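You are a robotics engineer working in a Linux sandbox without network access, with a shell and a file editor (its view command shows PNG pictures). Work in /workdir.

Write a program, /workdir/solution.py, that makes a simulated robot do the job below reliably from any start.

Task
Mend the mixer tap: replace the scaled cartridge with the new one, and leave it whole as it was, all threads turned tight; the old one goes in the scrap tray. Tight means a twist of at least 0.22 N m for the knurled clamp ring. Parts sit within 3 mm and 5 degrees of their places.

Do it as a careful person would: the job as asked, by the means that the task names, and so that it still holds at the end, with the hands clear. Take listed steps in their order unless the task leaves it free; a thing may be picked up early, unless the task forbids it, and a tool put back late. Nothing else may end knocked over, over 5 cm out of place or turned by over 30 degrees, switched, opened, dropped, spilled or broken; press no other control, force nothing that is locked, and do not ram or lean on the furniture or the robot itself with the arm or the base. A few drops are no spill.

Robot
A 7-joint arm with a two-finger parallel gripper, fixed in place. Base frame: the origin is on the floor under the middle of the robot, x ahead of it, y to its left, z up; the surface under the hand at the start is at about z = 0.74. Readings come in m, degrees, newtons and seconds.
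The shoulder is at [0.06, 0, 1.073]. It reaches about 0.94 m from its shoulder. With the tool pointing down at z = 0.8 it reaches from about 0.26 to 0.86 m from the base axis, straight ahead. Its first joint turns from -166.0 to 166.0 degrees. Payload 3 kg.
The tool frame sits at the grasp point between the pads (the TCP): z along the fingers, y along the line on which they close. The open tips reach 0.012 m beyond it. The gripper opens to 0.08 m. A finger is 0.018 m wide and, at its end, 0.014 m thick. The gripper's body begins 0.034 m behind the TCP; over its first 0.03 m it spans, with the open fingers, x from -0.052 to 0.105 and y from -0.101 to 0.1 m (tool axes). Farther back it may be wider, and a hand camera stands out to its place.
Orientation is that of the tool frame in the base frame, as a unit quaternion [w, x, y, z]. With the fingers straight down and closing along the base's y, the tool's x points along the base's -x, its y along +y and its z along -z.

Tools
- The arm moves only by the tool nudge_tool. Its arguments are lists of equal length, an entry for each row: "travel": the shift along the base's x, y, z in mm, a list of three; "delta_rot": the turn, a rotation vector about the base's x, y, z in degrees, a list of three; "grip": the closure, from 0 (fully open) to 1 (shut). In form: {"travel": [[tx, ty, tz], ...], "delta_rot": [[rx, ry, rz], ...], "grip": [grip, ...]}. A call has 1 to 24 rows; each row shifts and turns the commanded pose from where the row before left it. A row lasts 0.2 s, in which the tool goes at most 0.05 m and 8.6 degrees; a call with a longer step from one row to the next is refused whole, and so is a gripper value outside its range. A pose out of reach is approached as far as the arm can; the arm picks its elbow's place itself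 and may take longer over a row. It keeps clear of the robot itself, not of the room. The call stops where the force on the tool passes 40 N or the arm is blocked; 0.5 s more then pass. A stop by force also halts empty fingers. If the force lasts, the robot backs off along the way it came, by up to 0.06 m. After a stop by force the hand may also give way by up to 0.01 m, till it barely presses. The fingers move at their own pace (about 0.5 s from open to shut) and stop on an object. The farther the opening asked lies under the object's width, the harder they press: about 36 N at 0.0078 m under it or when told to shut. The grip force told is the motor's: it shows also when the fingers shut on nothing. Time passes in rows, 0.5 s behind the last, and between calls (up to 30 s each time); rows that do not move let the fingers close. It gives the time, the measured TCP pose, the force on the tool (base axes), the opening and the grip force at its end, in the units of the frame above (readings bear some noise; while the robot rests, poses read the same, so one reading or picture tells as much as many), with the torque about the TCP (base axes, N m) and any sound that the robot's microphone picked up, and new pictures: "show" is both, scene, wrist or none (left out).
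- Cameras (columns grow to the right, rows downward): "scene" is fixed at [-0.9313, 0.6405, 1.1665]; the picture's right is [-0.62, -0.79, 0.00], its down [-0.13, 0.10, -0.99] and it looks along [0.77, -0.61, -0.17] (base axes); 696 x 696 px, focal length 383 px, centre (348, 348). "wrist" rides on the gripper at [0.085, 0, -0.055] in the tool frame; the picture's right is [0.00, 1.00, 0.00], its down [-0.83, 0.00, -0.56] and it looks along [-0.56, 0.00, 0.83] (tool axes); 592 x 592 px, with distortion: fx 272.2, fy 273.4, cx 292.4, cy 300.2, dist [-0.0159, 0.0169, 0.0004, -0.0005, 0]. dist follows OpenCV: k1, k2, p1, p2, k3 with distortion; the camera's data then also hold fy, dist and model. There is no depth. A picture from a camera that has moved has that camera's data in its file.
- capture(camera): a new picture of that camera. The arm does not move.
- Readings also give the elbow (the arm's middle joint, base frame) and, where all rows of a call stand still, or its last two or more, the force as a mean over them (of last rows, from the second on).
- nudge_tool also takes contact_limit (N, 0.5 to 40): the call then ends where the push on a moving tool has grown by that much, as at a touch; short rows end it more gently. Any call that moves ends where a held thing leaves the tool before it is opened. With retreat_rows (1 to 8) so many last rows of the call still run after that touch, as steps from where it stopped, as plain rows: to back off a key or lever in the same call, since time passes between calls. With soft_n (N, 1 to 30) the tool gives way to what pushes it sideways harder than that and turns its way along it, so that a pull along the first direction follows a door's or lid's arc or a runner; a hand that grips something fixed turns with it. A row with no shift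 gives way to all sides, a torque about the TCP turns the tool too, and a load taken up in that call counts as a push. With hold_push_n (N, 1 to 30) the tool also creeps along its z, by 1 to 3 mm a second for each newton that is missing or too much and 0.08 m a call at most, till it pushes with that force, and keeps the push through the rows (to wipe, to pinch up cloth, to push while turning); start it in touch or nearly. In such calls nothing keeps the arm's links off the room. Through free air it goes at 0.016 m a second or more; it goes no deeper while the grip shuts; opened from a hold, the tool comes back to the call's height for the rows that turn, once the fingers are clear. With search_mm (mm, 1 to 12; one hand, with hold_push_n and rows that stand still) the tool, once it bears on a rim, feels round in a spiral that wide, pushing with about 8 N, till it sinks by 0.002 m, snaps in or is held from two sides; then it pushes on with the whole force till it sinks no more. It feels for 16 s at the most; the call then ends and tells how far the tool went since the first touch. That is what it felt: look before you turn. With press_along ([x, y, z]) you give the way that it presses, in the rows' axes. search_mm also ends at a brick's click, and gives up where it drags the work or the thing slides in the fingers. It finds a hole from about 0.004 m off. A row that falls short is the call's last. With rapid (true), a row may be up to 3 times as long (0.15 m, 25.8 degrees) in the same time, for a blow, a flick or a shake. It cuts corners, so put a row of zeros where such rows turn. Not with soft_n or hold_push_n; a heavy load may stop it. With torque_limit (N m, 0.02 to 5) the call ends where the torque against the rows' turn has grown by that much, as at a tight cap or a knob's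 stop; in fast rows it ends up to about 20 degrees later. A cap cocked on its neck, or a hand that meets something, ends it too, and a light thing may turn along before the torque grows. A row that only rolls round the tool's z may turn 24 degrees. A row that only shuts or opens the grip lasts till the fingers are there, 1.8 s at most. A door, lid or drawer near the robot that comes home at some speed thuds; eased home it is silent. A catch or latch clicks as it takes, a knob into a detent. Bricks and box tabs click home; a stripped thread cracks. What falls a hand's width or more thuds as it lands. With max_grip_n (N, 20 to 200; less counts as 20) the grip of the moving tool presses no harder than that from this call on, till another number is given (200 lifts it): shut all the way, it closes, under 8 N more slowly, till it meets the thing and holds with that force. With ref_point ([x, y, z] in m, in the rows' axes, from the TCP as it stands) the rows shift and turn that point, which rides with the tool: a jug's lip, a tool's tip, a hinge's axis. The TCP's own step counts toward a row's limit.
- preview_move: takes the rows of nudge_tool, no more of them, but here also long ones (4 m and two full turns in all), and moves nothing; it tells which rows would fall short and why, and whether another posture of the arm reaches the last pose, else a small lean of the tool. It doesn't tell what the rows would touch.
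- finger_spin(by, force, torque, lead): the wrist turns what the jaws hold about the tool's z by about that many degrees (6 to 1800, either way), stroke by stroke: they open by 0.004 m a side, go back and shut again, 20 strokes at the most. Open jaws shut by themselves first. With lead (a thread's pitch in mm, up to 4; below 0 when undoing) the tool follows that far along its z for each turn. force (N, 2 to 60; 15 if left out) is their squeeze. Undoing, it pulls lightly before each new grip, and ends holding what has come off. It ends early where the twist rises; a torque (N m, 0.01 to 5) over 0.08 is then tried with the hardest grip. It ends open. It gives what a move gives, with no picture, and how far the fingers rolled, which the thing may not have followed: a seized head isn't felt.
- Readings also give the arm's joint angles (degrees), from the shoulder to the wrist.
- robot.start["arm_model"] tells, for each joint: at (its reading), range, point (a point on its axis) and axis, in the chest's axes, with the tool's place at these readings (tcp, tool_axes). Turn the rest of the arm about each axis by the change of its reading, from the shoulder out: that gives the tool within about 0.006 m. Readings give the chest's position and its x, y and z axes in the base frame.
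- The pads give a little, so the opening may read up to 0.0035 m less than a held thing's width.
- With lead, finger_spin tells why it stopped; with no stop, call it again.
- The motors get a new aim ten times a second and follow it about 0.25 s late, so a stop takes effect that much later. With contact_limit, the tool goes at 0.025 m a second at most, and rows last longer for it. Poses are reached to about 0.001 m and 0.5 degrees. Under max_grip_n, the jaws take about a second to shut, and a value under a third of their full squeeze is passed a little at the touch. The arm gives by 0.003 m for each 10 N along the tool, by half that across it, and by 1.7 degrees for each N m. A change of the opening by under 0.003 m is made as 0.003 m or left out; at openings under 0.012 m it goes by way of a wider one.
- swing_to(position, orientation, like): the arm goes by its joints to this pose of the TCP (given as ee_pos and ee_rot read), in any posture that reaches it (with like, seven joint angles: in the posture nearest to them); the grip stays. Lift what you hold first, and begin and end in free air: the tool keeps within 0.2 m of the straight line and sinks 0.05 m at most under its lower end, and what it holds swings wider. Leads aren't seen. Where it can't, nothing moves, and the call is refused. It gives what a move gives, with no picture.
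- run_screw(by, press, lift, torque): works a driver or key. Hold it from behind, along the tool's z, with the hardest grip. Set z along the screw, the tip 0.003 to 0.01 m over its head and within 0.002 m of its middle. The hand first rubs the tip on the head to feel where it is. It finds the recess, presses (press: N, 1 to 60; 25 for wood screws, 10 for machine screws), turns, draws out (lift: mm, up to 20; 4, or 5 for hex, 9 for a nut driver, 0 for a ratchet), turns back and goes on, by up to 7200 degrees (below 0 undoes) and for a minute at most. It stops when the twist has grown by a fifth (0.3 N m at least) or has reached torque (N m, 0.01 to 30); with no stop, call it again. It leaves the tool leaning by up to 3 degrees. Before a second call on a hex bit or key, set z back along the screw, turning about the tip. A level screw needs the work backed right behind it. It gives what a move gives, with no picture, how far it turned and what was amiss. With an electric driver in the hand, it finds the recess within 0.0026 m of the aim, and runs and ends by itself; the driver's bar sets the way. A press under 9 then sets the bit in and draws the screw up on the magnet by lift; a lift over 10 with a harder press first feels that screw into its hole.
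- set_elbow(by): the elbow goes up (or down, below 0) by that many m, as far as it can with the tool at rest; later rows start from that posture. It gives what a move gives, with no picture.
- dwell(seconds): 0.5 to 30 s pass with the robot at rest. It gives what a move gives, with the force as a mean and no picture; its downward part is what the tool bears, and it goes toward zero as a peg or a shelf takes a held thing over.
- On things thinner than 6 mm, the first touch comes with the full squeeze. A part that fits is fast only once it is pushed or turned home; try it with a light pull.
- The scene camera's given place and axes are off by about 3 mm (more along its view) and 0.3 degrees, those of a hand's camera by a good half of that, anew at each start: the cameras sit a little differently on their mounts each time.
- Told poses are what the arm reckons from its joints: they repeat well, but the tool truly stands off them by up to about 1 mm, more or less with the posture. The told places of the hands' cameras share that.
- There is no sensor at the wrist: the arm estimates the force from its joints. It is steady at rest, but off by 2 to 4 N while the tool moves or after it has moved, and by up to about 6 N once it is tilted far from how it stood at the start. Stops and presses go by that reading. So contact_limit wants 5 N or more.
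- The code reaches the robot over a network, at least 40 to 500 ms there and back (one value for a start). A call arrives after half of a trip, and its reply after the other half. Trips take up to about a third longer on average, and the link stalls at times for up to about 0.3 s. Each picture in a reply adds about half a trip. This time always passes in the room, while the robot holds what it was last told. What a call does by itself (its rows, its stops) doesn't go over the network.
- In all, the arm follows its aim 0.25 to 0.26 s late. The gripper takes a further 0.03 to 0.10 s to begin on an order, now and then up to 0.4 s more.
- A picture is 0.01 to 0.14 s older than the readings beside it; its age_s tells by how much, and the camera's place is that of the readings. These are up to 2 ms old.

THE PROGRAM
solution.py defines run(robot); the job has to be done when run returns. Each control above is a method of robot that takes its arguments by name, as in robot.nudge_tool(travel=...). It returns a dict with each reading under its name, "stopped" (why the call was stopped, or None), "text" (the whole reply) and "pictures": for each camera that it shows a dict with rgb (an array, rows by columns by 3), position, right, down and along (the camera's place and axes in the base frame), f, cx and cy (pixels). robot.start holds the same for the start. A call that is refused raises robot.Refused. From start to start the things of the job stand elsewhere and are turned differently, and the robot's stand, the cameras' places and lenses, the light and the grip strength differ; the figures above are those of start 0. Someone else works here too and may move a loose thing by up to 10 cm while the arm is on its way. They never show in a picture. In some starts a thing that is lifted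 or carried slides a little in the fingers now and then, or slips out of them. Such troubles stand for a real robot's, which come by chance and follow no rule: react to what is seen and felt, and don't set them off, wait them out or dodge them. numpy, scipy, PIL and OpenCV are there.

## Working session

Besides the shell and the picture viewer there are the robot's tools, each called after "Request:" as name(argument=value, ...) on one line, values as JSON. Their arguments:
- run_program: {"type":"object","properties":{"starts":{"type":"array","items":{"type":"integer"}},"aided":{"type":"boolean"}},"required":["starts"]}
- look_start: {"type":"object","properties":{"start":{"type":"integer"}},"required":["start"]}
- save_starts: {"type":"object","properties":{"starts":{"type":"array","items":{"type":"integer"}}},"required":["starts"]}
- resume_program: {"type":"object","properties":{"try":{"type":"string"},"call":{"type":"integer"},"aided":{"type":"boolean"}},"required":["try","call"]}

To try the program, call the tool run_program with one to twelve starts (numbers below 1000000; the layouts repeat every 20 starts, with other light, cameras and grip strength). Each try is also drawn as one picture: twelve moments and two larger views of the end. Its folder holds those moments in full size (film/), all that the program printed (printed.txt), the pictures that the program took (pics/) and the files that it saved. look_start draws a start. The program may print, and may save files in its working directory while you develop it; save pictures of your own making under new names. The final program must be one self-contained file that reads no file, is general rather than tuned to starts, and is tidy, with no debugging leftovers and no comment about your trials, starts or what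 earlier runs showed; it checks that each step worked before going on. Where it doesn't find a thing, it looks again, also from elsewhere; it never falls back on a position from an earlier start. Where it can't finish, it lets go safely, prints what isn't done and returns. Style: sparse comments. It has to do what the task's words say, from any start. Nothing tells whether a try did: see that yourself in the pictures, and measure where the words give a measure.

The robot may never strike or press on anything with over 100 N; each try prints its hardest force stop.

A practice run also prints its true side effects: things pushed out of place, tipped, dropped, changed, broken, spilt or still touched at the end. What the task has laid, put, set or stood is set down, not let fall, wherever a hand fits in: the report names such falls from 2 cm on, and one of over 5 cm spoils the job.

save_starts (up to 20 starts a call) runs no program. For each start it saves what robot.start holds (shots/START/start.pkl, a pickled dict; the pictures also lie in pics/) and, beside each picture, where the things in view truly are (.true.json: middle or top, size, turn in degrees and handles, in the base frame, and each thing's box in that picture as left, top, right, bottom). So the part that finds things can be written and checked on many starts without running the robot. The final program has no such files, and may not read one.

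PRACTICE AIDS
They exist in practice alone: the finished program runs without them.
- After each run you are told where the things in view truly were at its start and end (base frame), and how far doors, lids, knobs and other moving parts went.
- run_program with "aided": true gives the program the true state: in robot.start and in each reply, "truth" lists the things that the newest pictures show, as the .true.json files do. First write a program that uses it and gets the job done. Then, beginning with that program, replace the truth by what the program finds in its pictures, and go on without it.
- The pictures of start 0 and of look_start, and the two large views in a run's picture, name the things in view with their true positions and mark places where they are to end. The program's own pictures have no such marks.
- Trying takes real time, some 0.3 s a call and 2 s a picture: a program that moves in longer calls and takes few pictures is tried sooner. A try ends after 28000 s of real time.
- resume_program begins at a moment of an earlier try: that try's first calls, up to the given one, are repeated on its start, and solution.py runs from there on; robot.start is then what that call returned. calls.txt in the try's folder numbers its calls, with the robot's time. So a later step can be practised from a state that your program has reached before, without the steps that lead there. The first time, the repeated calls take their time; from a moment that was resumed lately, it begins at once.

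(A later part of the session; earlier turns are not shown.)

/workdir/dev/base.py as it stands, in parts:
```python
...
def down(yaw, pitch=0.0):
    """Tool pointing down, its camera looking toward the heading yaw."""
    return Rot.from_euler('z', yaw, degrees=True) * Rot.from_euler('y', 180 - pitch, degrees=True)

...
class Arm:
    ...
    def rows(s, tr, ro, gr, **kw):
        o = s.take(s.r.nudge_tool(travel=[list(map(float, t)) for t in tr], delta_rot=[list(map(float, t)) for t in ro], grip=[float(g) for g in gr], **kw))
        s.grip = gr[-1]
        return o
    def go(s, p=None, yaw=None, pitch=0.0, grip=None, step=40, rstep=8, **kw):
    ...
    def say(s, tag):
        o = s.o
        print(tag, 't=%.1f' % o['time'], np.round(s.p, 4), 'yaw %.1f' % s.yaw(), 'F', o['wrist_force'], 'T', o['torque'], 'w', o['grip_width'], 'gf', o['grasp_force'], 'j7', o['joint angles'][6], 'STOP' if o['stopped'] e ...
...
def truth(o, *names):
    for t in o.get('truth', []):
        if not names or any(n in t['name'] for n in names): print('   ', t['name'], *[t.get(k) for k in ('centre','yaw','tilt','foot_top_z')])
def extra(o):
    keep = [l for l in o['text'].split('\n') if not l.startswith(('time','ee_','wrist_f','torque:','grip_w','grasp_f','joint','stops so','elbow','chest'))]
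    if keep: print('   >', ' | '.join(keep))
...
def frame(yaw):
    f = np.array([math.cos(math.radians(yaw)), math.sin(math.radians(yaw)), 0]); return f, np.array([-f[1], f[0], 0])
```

View /tmp/c.png

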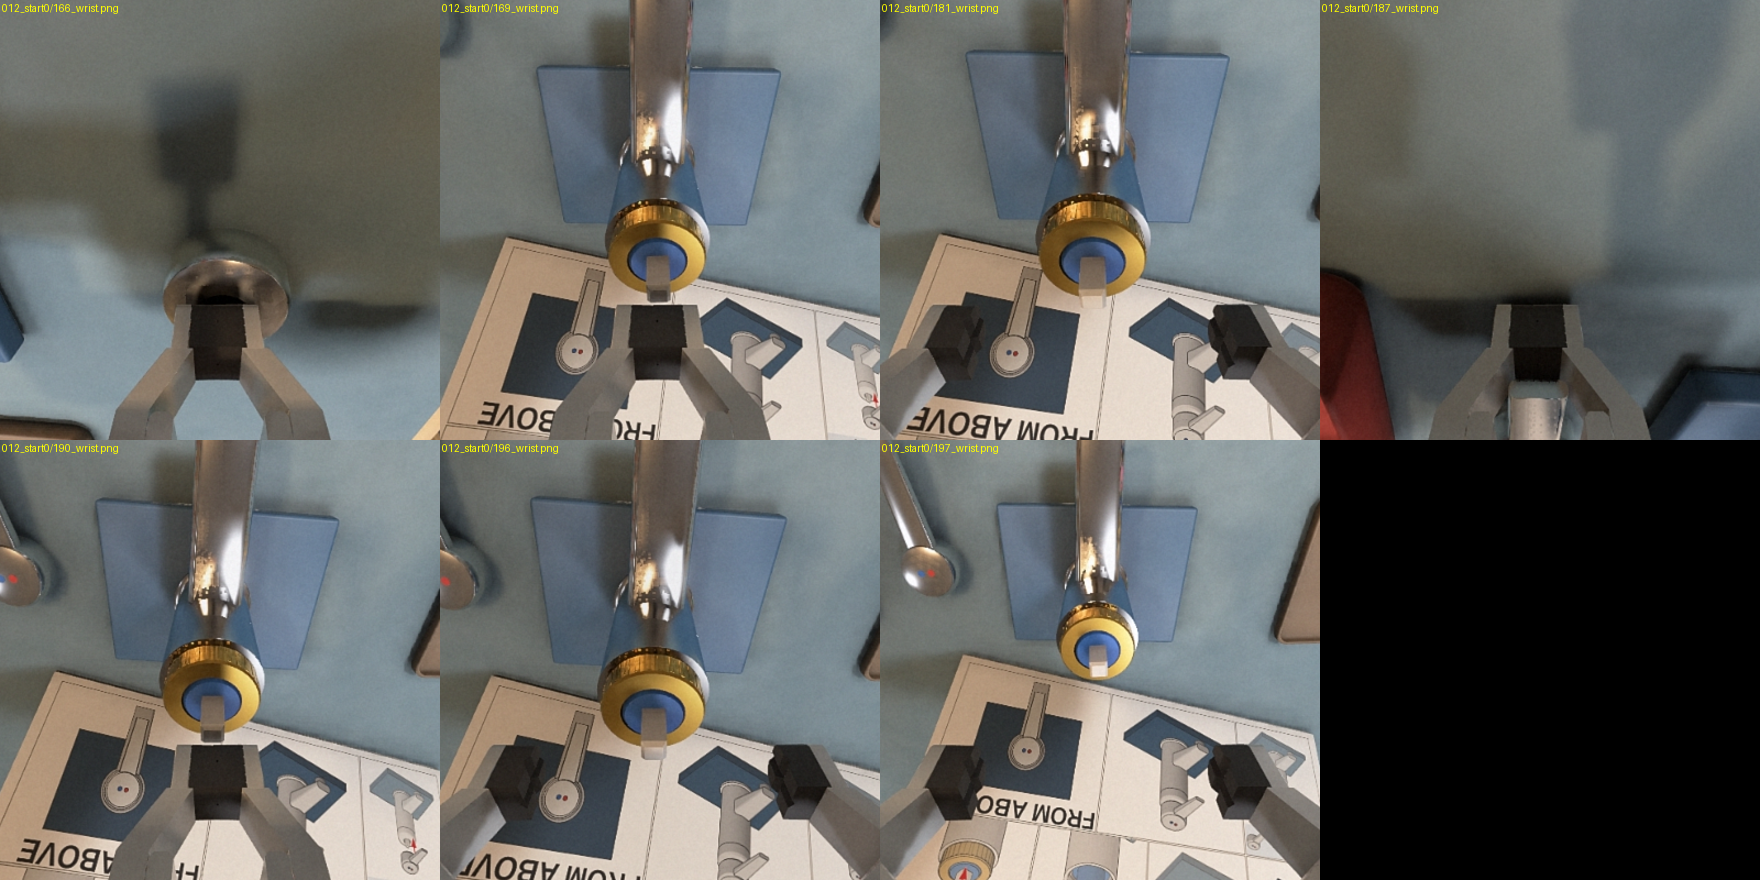

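```bash
cd /workdir; cat > dev/e9.py <<'EOF'
def run(robot):
    a = Arm(robot); a.grip = 1
    yaw = 45
    off = np.array([0.0009, -0.0008, 0])
    c = np.array([0.652, 0.32, 0.0]) + off
    o = a.go(c + Z*0.90, yaw, show='wrist'); a.say('over'); truth(o, 'shroud')
    for z in (0.875, 0.870, 0.866, 0.863, 0.861, 0.859, 0.857, 0.855, 0.853):
        o = a.go(c + Z*z, yaw, step=2); a.say('in'); extra(o)
        if o['wrist_force'][2] > 22 or o['stopped']: break
    o = a.rows([O], [O], [0], show='wrist'); truth(o, 'shroud'); extra(o)
    a.go(c + Z*0.93, yaw)
    for z in (0.93, 0.84, 0.80, 0.79):
        t = [t for t in robot.capture(camera='wrist')['truth'] if 'lever' in t['name']][0]
        y = t['yaw'] + 90
        f, l = frame(y)
        n = np.array(t['centre'])*[1,1,0] + 0.035*f + off
        a.go(n + Z*z, y)
    a.go(n + Z*0.755, y, step=10); a.say('at')
    o = a.rows([O], [O], [1], show='wrist'); a.say('shut'); truth(o, 'lever')
    if o['grip_width'] < 0.04: return
    a.go(n + Z*0.93, y)
    a.go(c + Z*0.93, 45)
    o = a.go(c + Z*0.90, 45, show='wrist'); a.say('over'); truth(o, 'lever')
    for z in (0.894, 0.891, 0.888, 0.885, 0.883, 0.881, 0.879, 0.877, 0.875):
        o = a.go(c + Z*z, 45, step=2); a.say('in'); extra(o)
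        if o['wrist_force'][2] > 22 or o['stopped']: break
    o = a.rows([O], [O], [0], show='wrist'); truth(o, 'lever'); extra(o)
    a.go(c + Z*0.96, yaw, show='wrist')
EOF
cat dev/base.py dev/e9.py > solution.py
```

```text
(no output)
```

Request:
resume_program(try="003_start0", call=26, aided=true)

```text
start 0: the program ran to its end; ended at 78 s after 34 calls; force stops 0; side effects: none; picture: runs/013_start0/film.png
truly, at the start (base frame, m): new cartridge middle [0.387, 0.384, 0.774], turned 45.0 degrees; mixer shroud middle [0.652, 0.32, 0.858], turned -45.0 degrees; mixer lever middle [0.627, 0.295, 0.883], turned -45.0 degrees; spare parts tray middle [0.479, 0.482, 0.745], turned -42.0 degrees
truly, at the end (base frame, m): new cartridge middle [0.387, 0.384, 0.774], turned 45.0 degrees; mixer shroud middle [0.652, 0.32, 0.858], turned -45.0 degrees; mixer lever middle [0.627, 0.295, 0.883], turned -45.0 degrees; mixer tap body middle [0.633, 0.301, 0.794], turned -45.0 degrees; mixer tap leaflet middle [0.782, 0.511, 0.873], turned -61.0 degrees; spare parts tray middle [0.479, 0.482, 0.745], turned -42.0 degrees; scrap tray middle [0.822, 0.092, 0.755], turned -50.0 degrees
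651, 0.32, 0.897] -45.0 1 [0.887, 0.906]
in t=39.8 [0.6528 0.3192 0.8738] yaw 45.0 F [2.0, 2.3, 2.0] T [-0.23, 0.12, 0.21] w 0.0465 gf 36.4 j7 -19.8  
in t=40.9 [0.6531 0.3189 0.8693] yaw 45.0 F [2.7, 1.9, 1.6] T [-0.19, 0.16, 0.29] w 0.0465 gf 35.8 j7 -20.3  
in t=42.0 [0.6529 0.3191 0.8672] yaw 44.9 F [4.0, 1.0, 1.7] T [-0.27, 0.12, 0.39] w 0.0465 gf 36.8 j7 -19.7  
in t=43.3 [0.6533 0.3191 0.8627] yaw 44.9 F [3.7, 0.4, 1.4] T [-0.08, 0.18, 0.23] w 0.0465 gf 36.3 j7 -19.8  
in t=44.2 [0.6533 0.3192 0.8626] yaw 44.9 F [2.8, -0.5, 4.3] T [-0.11, 0.23, 0.24] w 0.0465 gf 36.4 j7 -19.8  
in t=45.3 [0.6534 0.3192 0.8624] yaw 45.0 F [2.3, 0.8, 9.0] T [-0.17, 0.05, 0.17] w 0.0465 gf 35.8 j7 -19.9  
in t=46.6 [0.6535 0.3189 0.8612] yaw 44.9 F [3.1, -1.4, 16.1] T [-0.28, 0.59, 0.25] w 0.0465 gf 35.9 j7 -19.9  
   > heard: snap
in t=48.1 [0.6535 0.319  0.8612] yaw 45.0 F [-0.9, -5.1, 26.3] T [-0.21, 0.53, 0.16] w 0.0465 gf 36.1 j7 -20.1  
    mixer shroud [0.652, 0.32, 0.858] -45.0 0 [0.848, 0.867]
   > mean force: [1.88, 1.08, 0.38]
at t=58.9 [0.6882 0.158  0.7582] yaw 49.3 F [1.6, 2.2, 6.4] T [-0.41, -0.19, 0.39] w 0.0792 gf 0.2 j7 -40.1  
shut t=60.9 [0.6875 0.1565 0.7546] yaw 49.0 F [2.1, 1.5, 0.5] T [0.01, -0.07, -0.06] w 0.0435 gf 36.0 j7 -40.2  
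    mixer lever [0.664, 0.131, 0.755] -41.0 0 [0.74, 0.77]
over t=65.3 [0.653  0.3189 0.9008] yaw 44.9 F [3.3, 0.2, 0.1] T [-0.21, 0.33, 0.01] w 0.0435 gf 35.6 j7 -19.2  
    mixer lever [0.627, 0.295, 0.901] -45.0 0 [0.885, 0.916]
in t=66.9 [0.6529 0.3201 0.8931] yaw 44.9 F [2.2, 1.6, 1.0] T [-0.27, 0.39, 0.22] w 0.0435 gf 35.6 j7 -19.5  
in t=68.0 [0.6526 0.3187 0.8908] yaw 44.9 F [1.6, 1.1, 0.5] T [-0.16, 0.0, 0.28] w 0.0435 gf 35.7 j7 -19.2  
in t=69.1 [0.6528 0.3191 0.8887] yaw 44.9 F [-0.2, -0.7, 3.1] T [-0.3, 0.18, 0.28] w 0.0435 gf 35.8 j7 -19.2  
in t=70.2 [0.653  0.3189 0.8844] yaw 44.9 F [-0.9, -1.5, -0.7] T [-0.31, -0.12, 0.22] w 0.0435 gf 36.3 j7 -19.2  
in t=71.1 [0.6529 0.3189 0.8841] yaw 45.2 F [2.1, -2.0, 1.4] T [-0.03, 0.31, 0.3] w 0.0435 gf 35.4 j7 -19.8  
in t=72.2 [0.6529 0.319  0.884 ] yaw 45.2 F [0.2, -3.3, 6.8] T [-0.08, 0.36, 0.29] w 0.0435 gf 36.1 j7 -19.8  
in t=73.6 [0.653  0.319  0.8839] yaw 45.0 F [-3.4, -5.7, 16.1] T [-0.12, 0.3, 0.28] w 0.0435 gf 35.6 j7 -19.4  
in t=75.1 [0.653  0.3186 0.8829] yaw 45.0 F [-9.1, -9.9, 27.4] T [-0.13, 0.64, 0.11] w 0.0432 gf 36.3 j7 -19.6  
   > heard: snap
    mixer lever [0.627, 0.295, 0.883] -45.0 0 [0.868, 0.898]
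   > mean force: [2.57, 0.48, 0.95]
```

```bash
cd /workdir; D=$(ls -d runs/* | tail -1); head -14 $D/printed.txt
```

```text
over t=36.4 [0.653  0.3194 0.9004] yaw 45.0 F [-0.9, 2.0, 0.7] T [-0.32, -0.25, 0.2] w 0.0465 gf 35.9 j7 -19.7  
    mixer shroud [0.651, 0.32, 0.897] -45.0 1 [0.887, 0.906]
in t=39.8 [0.6528 0.3192 0.8738] yaw 45.0 F [2.0, 2.3, 2.0] T [-0.23, 0.12, 0.21] w 0.0465 gf 36.4 j7 -19.8  
in t=40.9 [0.6531 0.3189 0.8693] yaw 45.0 F [2.7, 1.9, 1.6] T [-0.19, 0.16, 0.29] w 0.0465 gf 35.8 j7 -20.3  
in t=42.0 [0.6529 0.3191 0.8672] yaw 44.9 F [4.0, 1.0, 1.7] T [-0.27, 0.12, 0.39] w 0.0465 gf 36.8 j7 -19.7  
in t=43.3 [0.6533 0.3191 0.8627] yaw 44.9 F [3.7, 0.4, 1.4] T [-0.08, 0.18, 0.23] w 0.0465 gf 36.3 j7 -19.8  
in t=44.2 [0.6533 0.3192 0.8626] yaw 44.9 F [2.8, -0.5, 4.3] T [-0.11, 0.23, 0.24] w 0.0465 gf 36.4 j7 -19.8  
in t=45.3 [0.6534 0.3192 0.8624] yaw 45.0 F [2.3, 0.8, 9.0] T [-0.17, 0.05, 0.17] w 0.0465 gf 35.8 j7 -19.9  
in t=46.6 [0.6535 0.3189 0.8612] yaw 44.9 F [3.1, -1.4, 16.1] T [-0.28, 0.59, 0.25] w 0.0465 gf 35.9 j7 -19.9  
   > heard: snap
in t=48.1 [0.6535 0.319  0.8612] yaw 45.0 F [-0.9, -5.1, 26.3] T [-0.21, 0.53, 0.16] w 0.0465 gf 36.1 j7 -20.1  
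    mixer shroud [0.652, 0.32, 0.858] -45.0 0 [0.848, 0.867]
   > mean force: [1.88, 1.08, 0.38]
at t=58.9 [0.6882 0.158  0.7582] yaw 49.3 F [1.6, 2.2, 6.4] T [-0.41, -0.19, 0.39] w 0.0792 gf 0.2 j7 -40.1  
```

```bash
cd /workdir; cat > dev/lay.py <<'EOF'
import json,pickle,math,numpy as np,cv2
tiles=[]
for s in range(20):
    d=pickle.load(open(f'shots/{s}/start.pkl','rb'))
    T={}
    for c in ['scene','wrist']:
        for t in json.load(open(f'shots/{s}/pics/000_{c}.true.json'))['things']: T[t['name']]=t
    c=np.array(T['mixer shroud']['centre']); c[2]=0.74; y=math.radians(T['mixer shroud']['yaw']+90)
    f=np.array([math.cos(y),math.sin(y),0]); l=np.array([-f[1],f[0],0])
    F,L=np.meshgrid(np.linspace(0.35,-0.55,225),np.linspace(0.75,-0.6,338),indexing='ij')
    P=c+F[...,None]*f+L[...,None]*l
    p=d['pictures']['scene']; D=P-p['position']; z=D@p['along']
    u=p['cx']+p['f']*(D@p['right'])/z; v=p['cy']+p['f']*(D@p['down'])/z
    im=cv2.remap(p['rgb'],u.astype('f4'),v.astype('f4'),cv2.INTER_LINEAR)
    def px(q): return int((0.75-(q-c)@l)/0.004),int((0.35-(q-c)@f)/0.004)
    b=px(np.array([0.06,0,0.74]))
    for r in (0.3,0.8): cv2.circle(im,b,int(r/0.004),(255,255,0),1)
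    cv2.putText(im,str(s),(3,15),0,0.5,(255,255,0),1)
    tiles.append(im)
    g=lambda n:np.round([(np.array(T[n].get('centre',T[n].get('top')))-c)@f,(np.array(T[n].get('centre',T[n].get('top')))-c)@l],2) if n in T else None
    print(s,'base',np.round([(-c)@f,(-c)@l],2),'r %.2f'%np.hypot(*c[:2]),'new',g('new cartridge'),'spare',g('spare parts tray'),'scrap',g('scrap tray'))
W=np.vstack([np.hstack(tiles[i*5:i*5+5]) for i in range(4)])
cv2.imwrite('/tmp/c.png',W[...,::-1])
EOF
python3 dev/lay.py
```

```text
0 base [-0.69  0.23] r 0.73 new [-0.14  0.23] spare [-0.01  0.24] scrap None
1 base [-0.69  0.28] r 0.74 new [-0.08  0.23] spare None scrap [-0.01 -0.22]
2 base [-0.69  0.19] r 0.71 new [-0.03  0.23] spare None scrap [-0.04 -0.26]
3 base [-0.64  0.28] r 0.70 new [-0.06  0.24] spare [-0.09  0.23] scrap [-0.04 -0.25]
4 base [-0.54  0.34] r 0.63 new [-0.14  0.31] spare None scrap [-0.06 -0.25]
5 base [-0.59  0.29] r 0.65 new [-0.11  0.32] spare None scrap [-0.07 -0.22]
6 base [-0.59  0.38] r 0.70 new [-0.1   0.28] spare [-0.07  0.25] scrap [-0.06 -0.22]
7 base [-0.64  0.24] r 0.68 new [-0.08  0.36] spare [-0.07  0.24] scrap [-0.11 -0.25]
8 base [-0.59  0.34] r 0.68 new [-0.06  0.27] spare None scrap [-0.07 -0.26]
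9 base [-0.69  0.38] r 0.79 new [-0.12  0.34] spare None scrap [-0.01 -0.27]
10 base [-0.59  0.34] r 0.68 new [-0.06  0.29] spare [-0.08  0.25] scrap [-0.1  -0.27]
11 base [-0.59  0.34] r 0.68 new [-0.07  0.23] spare [-0.1   0.22] scrap [-0.05 -0.28]
12 base [-0.69  0.34] r 0.76 new [-0.04  0.27] spare [-0.01  0.26] scrap [-0.01 -0.22]
13 base [-0.64  0.24] r 0.68 new [-0.08  0.33] spare [-0.11  0.24] scrap [-0.04 -0.23]
14 base [-0.64  0.33] r 0.72 new [-0.05  0.22] spare None scrap [-0.07 -0.25]
15 base [-0.64  0.24] r 0.68 new [-0.14  0.22] spare [-0.02  0.25] scrap [-0.08 -0.27]
16 base [-0.69  0.28] r 0.74 new [-0.04  0.24] spare None scrap [-0.05 -0.27]
17 base [-0.69  0.23] r 0.73 new [-0.12  0.25] spare None scrap [-0.06 -0.22]
18 base [-0.64  0.33] r 0.72 new [-0.04  0.29] spare [-0.06  0.24] scrap [-0.   -0.22]
19 base [-0.69  0.28] r 0.74 new [-0.09  0.24] spare None scrap [-0.11 -0.25]
```

View /tmp/c.png

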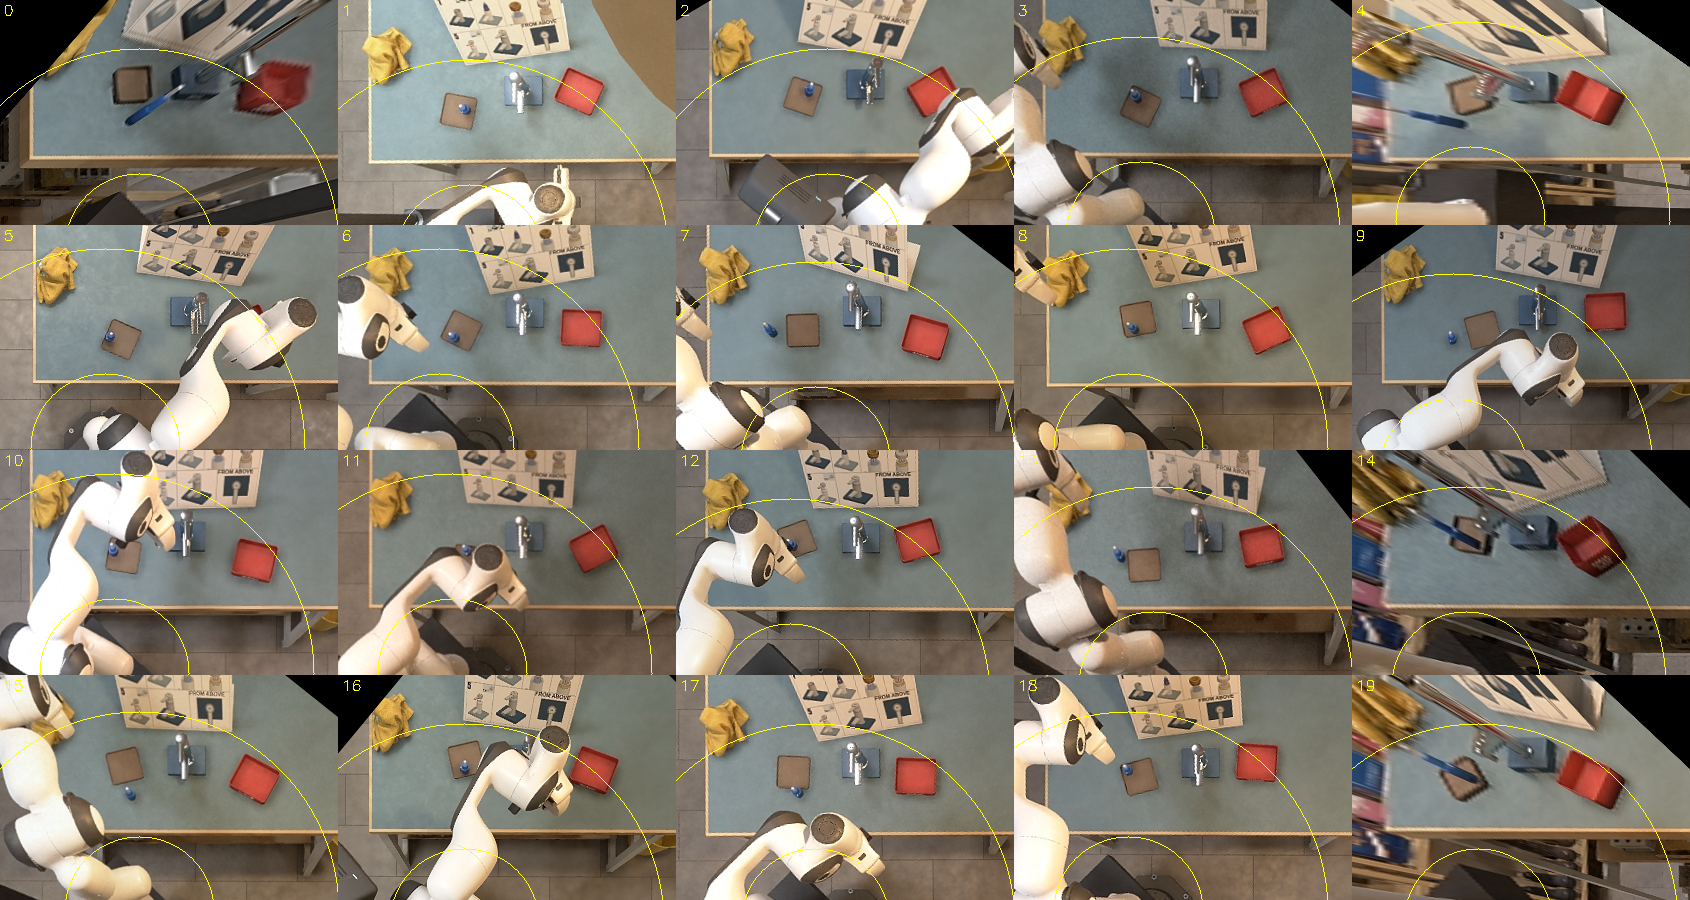

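```bash
cd /workdir; cat > dev/e10.py <<'EOF'
def run(robot):
    a = Arm(robot); a.grip = 0
    T = {t['name']: t for t in robot.start['truth']}
    n = np.array(T['new cartridge']['centre']) * [1, 1, 0]; z0 = T['new cartridge']['foot_top_z'][0]
    y = 45
    a.go(n + Z*0.95, y)
    for k in range(3):
        t = n + Z*(0.86 + 0.01*k) + np.array([0.02, -0.01, 0])*(2-k)
        for i in range(4):
            a.go(t, y); print('err', np.round((a.p - t)*1000, 1), round(a.yaw() - y, 2), np.round(a.R.apply([0,0,1])[:2]*57.3, 2), end=' | ')
        print()
    T = {t['name']: t for t in robot.capture(camera='wrist')['truth']}
    n = np.array(T['new cartridge']['centre']) * [1, 1, 0]; z0 = T['new cartridge']['foot_top_z'][0]
    a.go(n + Z*0.86, y); a.go(n + Z*(z0 + 0.051), y, step=15)
    a.rows([O], [O], [1]); a.say('shut')
    a.go(a.p + Z*0.012, y); a.say('up')
    o = a.rows([O]*2, [O]*2, [1]*2, hold_push_n=5); a.say('hp5'); extra(o)
    o = a.rows([O]*2, [O]*2, [1]*2); a.say('rest'); extra(o)
    o = a.rows([O]*2, [O]*2, [1]*2, hold_push_n=25, soft_n=5); a.say('hp25'); extra(o)
    o = a.rows([O]*2, [O]*2, [1]*2); a.say('rest'); extra(o)
    o = a.rows([O]*2, [O]*2, [1]*2, hold_push_n=2, soft_n=3); a.say('hp2'); extra(o)
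    o = a.rows([O], [O], [0.4]); a.say('open'); extra(o)
    a.go(a.p + Z*0.12, y)
    for r, p in ((0.86, 0), (0.9, 0), (0.9, 20), (0.93, 30), (0.95, 40)):
        t = np.array([r, 0.0, 0.8])
        o = robot.preview_move(travel=[list((t - a.p)*1000)], delta_rot=[list((down(0, p) * a.R.inv()).as_rotvec(degrees=True))], grip=[0.4])
        print(r, p, {k: v for k, v in o.items() if k not in ('truth', 'text', 'pictures')})
    print(o['text'])
EOF
cat dev/base.py dev/e10.py > solution.py
```

```text
(no output)
```

Request:
run_program(starts=[0], aided=true)

```text
start 0: the program ran to its end; ended at 27 s after 30 calls; force stops 0; side effects: none; picture: runs/014_start0/film.png
truly, at the start (base frame, m): new cartridge middle [0.387, 0.384, 0.774], turned 45.0 degrees; mixer shroud middle [0.652, 0.32, 0.858], turned -45.0 degrees; mixer lever middle [0.627, 0.295, 0.883], turned -45.0 degrees; spare parts tray middle [0.479, 0.482, 0.745], turned -42.0 degrees
truly, at the end (base frame, m): new cartridge middle [0.388, 0.384, 0.774], turned 44.0 degrees; mixer shroud middle [0.652, 0.32, 0.858], turned -45.0 degrees; mixer lever middle [0.627, 0.295, 0.883], turned -45.0 degrees; spare parts tray middle [0.479, 0.482, 0.745], turned -42.0 degrees; mixer tap body middle [0.633, 0.301, 0.794], turned -45.0 degrees; mixer tap leaflet middle [0.782, 0.511, 0.873], turned -61.0 degrees; yellow pyjama top middle [0.367, 0.797, 0.775], its own corners (two of the hem, then the upper outer ends) [[0.315, 0.747, 0.742], [0.355, 0.789, 0.741], [0.459, 0.763, 0.744], [0.278, 0.796, 0.741]], the middle of its top edge [0.451, 0.853, 0.742], 19% lying open
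err [ 0.1 -0.8  0.2] -0.23 [ 0.26 -0.02] | err [ 0.   0.9 -1.1] -0.23 [ 0.41 -0.08] | err [ 0.2 -0.1  0.3] -0.23 [-0.32 -0.13] | err [ 0.1 -0.1  0.3] 0.28 [0.02 0.26] | 
err [-0.4 -0.5 -0.7] 0.18 [-0.32 -0.13] | err [0.5 0.4 0.8] -0.33 [0.06 0.15] | err [-0.2 -0.6 -0.4] 0.18 [ 0.45 -0.19] | err [-0.2  1.3  0.6] 0.18 [-0.17 -0.19] | 
err [-0.3 -1.1 -0.4] -0.33 [0.17 0.19] | err [ 0.8  0.1 -0.5] 0.18 [-0.27 -0.24] | err [-0.4  0.6  0.8] 0.18 [0.06 0.15] | err [ 0.1 -1.  -0.4] -0.44 [-0.04  0.11] | 
shut t=17.3 [0.3875 0.3832 0.7902] yaw 45.0 F [0.2, 1.9, 2.6] T [-0.26, -0.07, 0.24] w 0.024 gf 35.9 j7 1.5  
up t=18.2 [0.3869 0.3832 0.8022] yaw 45.0 F [0.7, 2.0, -1.5] T [-0.23, -0.06, -0.17] w 0.024 gf 35.9 j7 1.7  
hp5 t=19.3 [0.3873 0.3831 0.798 ] yaw 45.0 F [0.8, 1.3, -1.0] T [-0.24, -0.07, 0.3] w 0.024 gf 35.6 j7 1.7  
   > mean force: [0.85, 1.67, -1.28]
rest t=20.4 [0.3872 0.3831 0.7982] yaw 45.0 F [0.7, 1.3, -1.0] T [-0.24, -0.08, 0.3] w 0.024 gf 36.4 j7 1.7  
   > mean force: [0.7, 1.26, -1.0]
hp25 t=21.6 [0.3877 0.3835 0.7901] yaw 45.0 F [-1.3, -1.6, 8.0] T [-0.1, -0.08, 0.31] w 0.024 gf 36.7 j7 1.6  
   > mean force: [-0.2, -0.33, 4.26]
rest t=22.6 [0.3878 0.3836 0.7901] yaw 45.0 F [-1.0, -1.3, 7.7] T [-0.09, -0.09, 0.3] w 0.024 gf 35.8 j7 1.6  
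   > mean force: [-1.03, -1.36, 7.69]
hp2 t=23.8 [0.3879 0.3836 0.7902] yaw 45.0 F [1.7, 0.5, -0.1] T [0.16, -0.05, 0.29] w 0.024 gf 36.0 j7 1.6  
   > mean force: [0.23, -0.61, 2.34]
open t=24.9 [0.3877 0.3831 0.7889] yaw 45.0 F [3.3, 1.3, -1.1] T [-0.32, 0.42, 0.29] w 0.048 gf 0.1 j7 1.6  
   > mean force: [2.65, 0.84, -0.79]
0.86 0 {'stopped': None, 'every row is in reach': ''}
0.9 0 {'stopped': None, 'would fall short': 'row 1 (row 1: the arm is stretched; short by 0.046 m and 3.0 degrees; no clear posture reaches the last pose from here)'}
0.9 20 {'stopped': None, 'every row is in reach': ''}
0.93 30 {'stopped': None, 'every row is in reach': ''}
0.95 40 {'stopped': None, 'every row is in reach': ''}
every row is in reach
```

```bash
cd /workdir; D=$(ls -d runs/* | tail -1); head -8 $D/printed.txt
```

```text
err [ 0.1 -0.8  0.2] -0.23 [ 0.26 -0.02] | err [ 0.   0.9 -1.1] -0.23 [ 0.41 -0.08] | err [ 0.2 -0.1  0.3] -0.23 [-0.32 -0.13] | err [ 0.1 -0.1  0.3] 0.28 [0.02 0.26] | 
err [-0.4 -0.5 -0.7] 0.18 [-0.32 -0.13] | err [0.5 0.4 0.8] -0.33 [0.06 0.15] | err [-0.2 -0.6 -0.4] 0.18 [ 0.45 -0.19] | err [-0.2  1.3  0.6] 0.18 [-0.17 -0.19] | 
err [-0.3 -1.1 -0.4] -0.33 [0.17 0.19] | err [ 0.8  0.1 -0.5] 0.18 [-0.27 -0.24] | err [-0.4  0.6  0.8] 0.18 [0.06 0.15] | err [ 0.1 -1.  -0.4] -0.44 [-0.04  0.11] | 
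shut t=17.3 [0.3875 0.3832 0.7902] yaw 45.0 F [0.2, 1.9, 2.6] T [-0.26, -0.07, 0.24] w 0.024 gf 35.9 j7 1.5  
up t=18.2 [0.3869 0.3832 0.8022] yaw 45.0 F [0.7, 2.0, -1.5] T [-0.23, -0.06, -0.17] w 0.024 gf 35.9 j7 1.7  
hp5 t=19.3 [0.3873 0.3831 0.798 ] yaw 45.0 F [0.8, 1.3, -1.0] T [-0.24, -0.07, 0.3] w 0.024 gf 35.6 j7 1.7  
   > mean force: [0.85, 1.67, -1.28]
rest t=20.4 [0.3872 0.3831 0.7982] yaw 45.0 F [0.7, 1.3, -1.0] T [-0.24, -0.08, 0.3] w 0.024 gf 36.4 j7 1.7  
```

```bash
cd /workdir; df -h . | tail -1; cat > dev/aided.py <<'EOF'
import math, pickle
import numpy as np
from scipy.spatial.transform import Rotation as Rot
Z = np.array([0, 0, 1.]); O = np.zeros(3); XY = np.array([1., 1, 0])
def turn(yaw): return Rot.from_euler('z', yaw, degrees=True)
def down(yaw, pitch=0.0): return turn(yaw) * Rot.from_euler('y', 180 - pitch, degrees=True)
def frame(yaw):
    f = np.array([math.cos(math.radians(yaw)), math.sin(math.radians(yaw)), 0]); return f, np.array([-f[1], f[0], 0])
def wrap(a): return (a + 180) % 360 - 180
LOG = []
class Arm:
    def __init__(s, robot):
        s.r = robot; s.take(robot.start); s.grip = 0; s.sync(); s.T = {}
        s.log('start', robot.start)
    def log(s, tag, o):
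        p = {k: v for k, v in o['pictures']['wrist'].items() if k != 'rgb'}
        for t in o['truth']:
            if 'centre' in t: s.T[t['name']] = t
        LOG.append(dict(tag=tag, o={k: v for k, v in s.o.items() if k not in ('pictures', 'truth', 'text')}, cam=p, truth=o['truth']))
        pickle.dump(LOG, open('log.pkl', 'wb'))
    def look(s, tag):
        s.log(tag, s.r.capture(camera='wrist'))
    def take(s, o):
        s.o = o; s.p = np.array(o['ee_pos']); w, x, y, z = o['ee_rot']; s.R = Rot.from_quat([x, y, z, w]); return o
    def yaw(s):
        x = s.R.apply([0, 1, 0]); y = math.degrees(math.atan2(-x[0], x[1]))
        return s.near(y, s.p, s.o['joint angles'][6])
    def near(s, y, p, j7=-45):
        est = math.degrees(math.atan2(p[1], p[0] - 0.06)) - j7
        return y + 360 * round((est - y) / 360)
    def sync(s):
        s.cp = s.p.copy(); s.cy = s.yaw(); s.cl = (turn(-s.cy) * s.R * down(0).inv()).as_rotvec(degrees=True)
    def rows(s, tr, ro, g, **kw):
        o = s.take(s.r.nudge_tool(travel=[list(map(float, t)) for t in tr], delta_rot=[list(map(float, t)) for t in ro], grip=[float(g)] * len(tr), **kw))
        s.grip = g
        if o['stopped'] or 'heard' in o: print('  !', o['time'], o['stopped'], o.get('heard'))
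        if o['stopped'] or 'hold_push_n' in kw or 'soft_n' in kw: s.sync()
        return o
    def still(s, n=1, g=None, **kw): return s.rows([O] * n, [O] * n, s.grip if g is None else g, **kw)
    def go(s, p=None, yaw=None, pitch=0.0, grip=None, step=35, rstep=8, **kw):
        p = s.cp if p is None else np.array(p, float)
        y0, l0 = s.cy, s.cl
        yaw = y0 if yaw is None else yaw
        g = s.grip if grip is None else grip
        d = (p - s.cp) * 1000
        l1 = np.array([0, -pitch, 0.0])
        n = max(1, math.ceil(np.linalg.norm(d) / step), math.ceil(math.hypot(yaw - y0, np.linalg.norm(l1 - l0)) / rstep))
        Rs = [turn(y0 + (yaw - y0) * k / n) * Rot.from_rotvec(l0 + (l1 - l0) * k / n, degrees=True) for k in range(n + 1)]
        rv = [(Rs[k + 1] * Rs[k].inv()).as_rotvec(degrees=True) for k in range(n)]
        s.cp, s.cy, s.cl = p.copy(), yaw, l1
        for k in range(0, n, 24):
            m = min(24, n - k)
            o = s.rows([d / n] * m, rv[k:k + m], g, **kw)
            if 'out of reach' in o['text']: raise RuntimeError(o['text'])
            if o['stopped']: break
        return o
    def say(s, tag):
        o = s.o
        print(tag, 't=%.0f' % o['time'], np.round(s.p, 4), 'yaw %.1f' % s.yaw(), 'F', o['wrist_force'], 'w', o['grip_width'], 'gf', o['grasp_force'])

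NAME = dict(lever='mixer lever', shroud='mixer shroud', ring='knurled clamp ring', old='scaled cartridge', new='new cartridge')
GRIP = dict(lever=0.015, shroud=0.0135, ring=0.021, old=0.051, new=0.051)
SEAT = dict(lever=0.868, shroud=0.848, ring=0.841, old=0.811, new=0.811)
HALF = dict(lever=0.015, shroud=0.0095, ring=0.0095, old=0.034, new=0.034)
def run(robot):
    a = Arm(robot)
    def pose(k):
        t = a.T[NAME[k]]; y = t['yaw'] + 90; p = np.array(t['centre']) - Z * HALF[k]
        if k == 'lever': p = p + 0.035 * frame(y)[0]
        return p, y, t['tilt']
    def hand(k, tag):
        a.look(tag + ' ' + k); p, y, tilt = pose(k)
        rel = turn(-a.yaw()).apply(p - a.p) * 1000
        print('   hand', k, tag, 't=%.0f' % a.o['time'], np.round(rel, 1), 'dyaw %.0f' % wrap(y - a.yaw()), 'tilt', tilt, 'w', a.o['grip_width'], a.o['grasp_force'])
        if a.o['grip_width'] < 0.015:
            print('LOST', a.T[NAME[k]]); a.go(a.p * XY + Z * 1.0, grip=0); a.look('lost ' + k); print(a.T[NAME[k]])
            q = np.array(a.T[NAME[k]]['centre'])
            if q[2] > 0.7: a.go(q * XY + Z * 0.95); a.look('lost ' + k)
            raise RuntimeError('lost')
        return p, y
    c, fy, _ = pose('shroud'); c = c * XY; fy = a.near(fy, c); f, l = frame(fy)
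    a.go(a.p * XY + Z * 1.12); a.go(c - 0.16 * f + Z * 1.1, fy); a.look('overview')
    a.go(c - 0.1 * f + 0.2 * l + Z * 1.0, fy); a.look('overview left')
    a.go(c - 0.1 * f - 0.12 * l + Z * 1.0, fy); a.look('overview right')
    for dy, z, r in ((-80, 0.95, 0), (0, 1.0, 0), (80, 0.95, 0), (160, 0.97, 0), (0, 0.93, 0)):
        a.go(c + Z * z, fy + dy); a.look('calib')
    off = np.zeros(3)
    def setdown(k, spot, yaw, z0=0.74, pitch=0):
        a.go(spot + Z * a.p[2], yaw, pitch); a.go(spot + Z * (z0 + GRIP[k] + 0.02), yaw, pitch); p, y = hand(k, 'low')
        a.go(a.cp + Z * (z0 + 0.003 - p[2]), yaw, pitch, step=10)
        a.still(8, hold_push_n=4, press_along=[0, 0, -1]); a.say('set ' + k)
        a.still(1, 0.0 if k != 'old' else 0.4); a.go(a.p + Z * 0.05, yaw, pitch); a.look('parked ' + k); a.go(a.p * XY + Z * 0.93, yaw, pitch)
    def pull(k, yaw, pitch=0):
        a.go(c + off + Z * 0.93, yaw, pitch, grip=0); a.go(c + off + Z * (SEAT[k] + GRIP[k] + 0.03), yaw, pitch); a.look('on tap ' + k)
        a.go(c + off + Z * (SEAT[k] + GRIP[k]), yaw, pitch, step=15)
        if k == 'ring':
            for i in range(3):
                o = a.take(robot.finger_spin(by=-720, force=20, lead=-1.5)); a.sync(); a.grip = 1; a.say('spin'); print(o['stopped'])
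                if o['stopped']: break
            yaw = a.cy
        else:
            a.still(1, 1); off[:] = (a.p - c) * XY; hand(k, 'seated')
        a.go(a.cp + Z * 0.02, yaw, pitch, step=5); a.go(a.cp * XY + Z * (0.89 + GRIP[k] - (0.03 if k == 'old' else 0)), yaw, pitch, step=20); hand(k, 'lifted')
    pull('lever', fy); setdown('lever', c - 0.2 * f - 0.13 * l, fy + 60)
    pull('shroud', fy); setdown('shroud', c - 0.2 * f - 0.01 * l, fy)
    pull('ring', fy); setdown('ring', c - 0.2 * f + 0.09 * l, fy)
    a.go(c - 0.1 * f - 0.12 * l + Z * 1.0, fy); a.look('overview right')
    t = np.array(a.T['scrap tray']['centre']) * XY; r = np.hypot(t[0], t[1]); pitch = 25 if r > 0.82 else 0
    pull('old', fy, pitch); t = np.array(a.T['scrap tray']['centre']) * XY
    setdown('old', t * (1 - 0.02 / r), a.near(math.degrees(math.atan2(t[1], t[0] - 0.06)), t), 0.744, pitch)
    def pick(k):
        a.go(c * 0.5 + pose(k)[0] * XY * 0.5 + Z * 0.98, fy, grip=0); a.look('far ' + k)
        for h in (0.93, None, None):
            p, y, tilt = pose(k)
            y = a.near(y if k in ('lever', 'new') else fy, p)
            a.go(p * XY + off + Z * (h or p[2] + GRIP[k] + 0.05), y); a.look('approach ' + k)
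            if not h and np.linalg.norm(pose(k)[0] - p) < 0.003: break
            if np.linalg.norm(pose(k)[0] - p) > 0.003: print('MOVED', k, p, pose(k))
        a.go(p + off + Z * GRIP[k], y, step=15); a.still(1, 1); hand(k, 'picked')
        a.go(a.cp * XY + Z * (0.89 + GRIP[k] - (0.03 if k == 'new' else 0))); hand(k, 'up')
    TOP = dict(new=0.848, ring=0.879, shroud=0.879, lever=0.879)
    def fit(k, push):
        a.go(c + off + Z * a.cp[2], fy); hand(k, 'over')
        for i in range(2):
            a.look('align ' + k); p, y, tilt = pose(k)
            tgt = np.array(a.T[NAME['new']]['centre']) * XY if k != 'new' else c
            h = dict(new=0.852, ring=0.866, shroud=0.866, lever=0.883)[k]
            a.go(a.cp + tgt + Z * h - p, a.cy + (wrap(fy - y) if k in ('new', 'lever') else 0), step=10)
        p, y = hand(k, 'aligned'); zt = a.p[2] - p[2] + SEAT[k] + (0.0045 if k == 'ring' else 0)
        a.still(24, hold_push_n=7, soft_n=5); a.say('in %s rest %.1f' % (k, (a.p[2] - zt) * 1000))
        if a.p[2] - zt > 0.003:
            hand(k, 'stuck'); o = a.still(4, hold_push_n=10, search_mm=3); print(o['text'].split('\n')[-1]); a.say('search %s rest %.1f' % (k, (a.p[2] - zt) * 1000))
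        if push:
            a.still(16, hold_push_n=push, soft_n=5); a.say('push %s rest %.1f' % (k, (a.p[2] - zt) * 1000))
            a.still(10, hold_push_n=2, soft_n=3)
        hand(k, 'home')
        if k == 'ring':
            for i in range(3):
                o = a.take(robot.finger_spin(by=720, force=20, lead=1.5, torque=0.35)); a.sync(); a.say('spin'); print(o['stopped'], o['fingers rolled'])
                if o['stopped']: break
        a.still(1, 0); a.go(a.p + Z * 0.035); a.look('fitted ' + k); print('   =>', k, pose(k)); a.go(a.p * XY + Z * 0.94)
    for k, push in (('new', 12), ('ring', 0), ('shroud', 26), ('lever', 28)):
        pick(k); fit(k, push)
    a.go(c + Z * 1.0, fy); a.look('end'); print('DONE')
EOF
cp dev/aided.py solution.py
```

```text
/dev/vda        252G  1.6G   80G   2% /
```

Request:
run_program(starts=[1], aided=true)

```text
start 1: the program crashed; ended at 285 s after 70 calls; force stops 0; side effects: none; picture: runs/015_start1/film.png
truly, at the start (base frame, m): new cartridge middle [0.057, 0.608, 0.778], turned -30.0 degrees; mixer shroud middle [0.285, 0.687, 0.858], turned 0.0 degrees; mixer lever middle [0.285, 0.652, 0.883], turned 0.0 degrees; scrap tray top [0.506, 0.678, 0.744], turned -25.0 degrees
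truly, at the end (base frame, m): knurled clamp ring middle [0.379, 0.633, 0.761], turned -115.0 degrees; mixer shroud middle [0.296, 0.486, 0.749], turned 0.0 degrees; mixer lever middle [0.446, 0.47, 0.755], turned 60.0 degrees; scaled cartridge middle [0.284, 0.679, 0.861], turned 22.0 degrees; scrap tray top [0.506, 0.678, 0.744], turned -25.0 degrees; mixer tap body middle [0.285, 0.661, 0.794], turned 1.0 degrees; scrap tray middle [0.506, 0.678, 0.755], turned -25.0 degrees; mixer tap leaflet middle [0.248, 0.914, 0.873], turned 8.0 degrees; spare parts tray middle [0.024, 0.606, 0.745], turned -11.0 degrees
   hand lever seated t=30 [ -0.6  -0.8 -14.6] dyaw 0 tilt 0 w 0.0432 30.7
  ! 31.7 None pop
   hand lever lifted t=33 [ -0.5  -0.7 -14.6] dyaw -0 tilt 0 w 0.0432 30.7
   hand lever low t=36 [ -1.    0.9 -14.5] dyaw -0 tilt 0 w 0.0432 30.5
set lever t=40 [0.4144 0.4878 0.7549] yaw 150.2 F [-0.4, 0.5, 1.5] w 0.0432 gf 31.1
   hand shroud seated t=50 [ -0.5  -0.8 -12.1] dyaw 0 tilt 0 w 0.0465 31.3
  ! 51.7 None pop
   hand shroud lifted t=53 [ -0.9  -0.5 -13.1] dyaw 0 tilt 0 w 0.0465 31.9
   hand shroud low t=56 [ -1.3  -0.3 -13.3] dyaw 0 tilt 0 w 0.0465 31.0
set shroud t=60 [0.2942 0.4869 0.7527] yaw 89.7 F [1.1, 0.3, 4.2] w 0.0465 gf 30.9
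spin t=121 [0.2848 0.6875 0.8681] yaw 269.9 F [-0.3, 1.1, 0.3] w 0.0615 gf 0.1
None
spin t=194 [0.2838 0.687  0.8731] yaw 146.6 F [-0.3, 0.3, 0.9] w 0.0612 gf 0.1
None
spin t=274 [0.2895 0.6845 0.8778] yaw 68.2 F [-0.7, 0.8, 0.1] w 0.0234 gf 16.4
the grip shut on nothing
   hand ring lifted t=276 [  0.3   7.4 -32.2] dyaw 118 tilt 7 w 0.0216 31.0
   hand ring low t=280 [ 146.2 -183.6  -29.2] dyaw -115 tilt 78 w 0.0 21.6
LOST {'name': 'knurled clamp ring', 'centre': [0.379, 0.633, 0.761], 'size': [0.041, 0.041, 0.019], 'yaw': -115.0, 'tilt': 78, 'foot_top_z': [0.731, 0.791]}
{'name': 'knurled clamp ring', 'centre': [0.379, 0.633, 0.761], 'size': [0.041, 0.041, 0.019], 'yaw': -115.0, 'tilt': 78, 'foot_top_z': [0.731, 0.791]}
Traceback (most recent call last):
  File "solution.py", line 106, in run
    pull('ring', fy); setdown('ring', c - 0.2 * f + 0.09 * l, fy)
                      ~~~~~~~^^^^^^^^^^^^^^^^^^^^^^^^^^^^^^^^^^^^
  File "solution.py", line 89, in setdown
    a.go(spot + Z * a.p[2], yaw, pitch); a.go(spot + Z * (z0 + GRIP[k] + 0.02), yaw, pitch); p, y = hand(k, 'low')
                                                                                                    ~~~~^^^^^^^^^^
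  File "solution.py", line 79, in hand
    raise RuntimeError('lost')
RuntimeError: lost
```

```bash
cd /workdir; D=$(ls -d runs/* | tail -1); head -70 $D/printed.txt | cut -c1-150; ls $D; du -sh $D
```

```text
   hand lever seated t=30 [ -0.6  -0.8 -14.6] dyaw 0 tilt 0 w 0.0432 30.7
  ! 31.7 None pop
   hand lever lifted t=33 [ -0.5  -0.7 -14.6] dyaw -0 tilt 0 w 0.0432 30.7
   hand lever low t=36 [ -1.    0.9 -14.5] dyaw -0 tilt 0 w 0.0432 30.5
set lever t=40 [0.4144 0.4878 0.7549] yaw 150.2 F [-0.4, 0.5, 1.5] w 0.0432 gf 31.1
   hand shroud seated t=50 [ -0.5  -0.8 -12.1] dyaw 0 tilt 0 w 0.0465 31.3
  ! 51.7 None pop
   hand shroud lifted t=53 [ -0.9  -0.5 -13.1] dyaw 0 tilt 0 w 0.0465 31.9
   hand shroud low t=56 [ -1.3  -0.3 -13.3] dyaw 0 tilt 0 w 0.0465 31.0
set shroud t=60 [0.2942 0.4869 0.7527] yaw 89.7 F [1.1, 0.3, 4.2] w 0.0465 gf 30.9
spin t=121 [0.2848 0.6875 0.8681] yaw 269.9 F [-0.3, 1.1, 0.3] w 0.0615 gf 0.1
None
spin t=194 [0.2838 0.687  0.8731] yaw 146.6 F [-0.3, 0.3, 0.9] w 0.0612 gf 0.1
None
spin t=274 [0.2895 0.6845 0.8778] yaw 68.2 F [-0.7, 0.8, 0.1] w 0.0234 gf 16.4
the grip shut on nothing
   hand ring lifted t=276 [  0.3   7.4 -32.2] dyaw 118 tilt 7 w 0.0216 31.0
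   hand ring low t=280 [ 146.2 -183.6  -29.2] dyaw -115 tilt 78 w 0.0 21.6
LOST {'name': 'knurled clamp ring', 'centre': [0.379, 0.633, 0.761], 'size': [0.041, 0.041, 0.019], 'yaw': -115.0, 'tilt': 78, 'foot_top_z': [0.731, 0
{'name': 'knurled clamp ring', 'centre': [0.379, 0.633, 0.761], 'size': [0.041, 0.041, 0.019], 'yaw': -115.0, 'tilt': 78, 'foot_top_z': [0.731, 0.791]
Traceback (most recent call last):
  File "solution.py", line 106, in run
    pull('ring', fy); setdown('ring', c - 0.2 * f + 0.09 * l, fy)
                      ~~~~~~~^^^^^^^^^^^^^^^^^^^^^^^^^^^^^^^^^^^^
  File "solution.py", line 89, in setdown
    a.go(spot + Z * a.p[2], yaw, pitch); a.go(spot + Z * (z0 + GRIP[k] + 0.02), yaw, pitch); p, y = hand(k, 'low')
                                                                                                    ~~~~^^^^^^^^^^
  File "solution.py", line 79, in hand
    raise RuntimeError('lost')
RuntimeError: lost
calls.txt
film
film.png
log.pkl
pics
printed.txt
solution.py
14M	runs/015_start1
```

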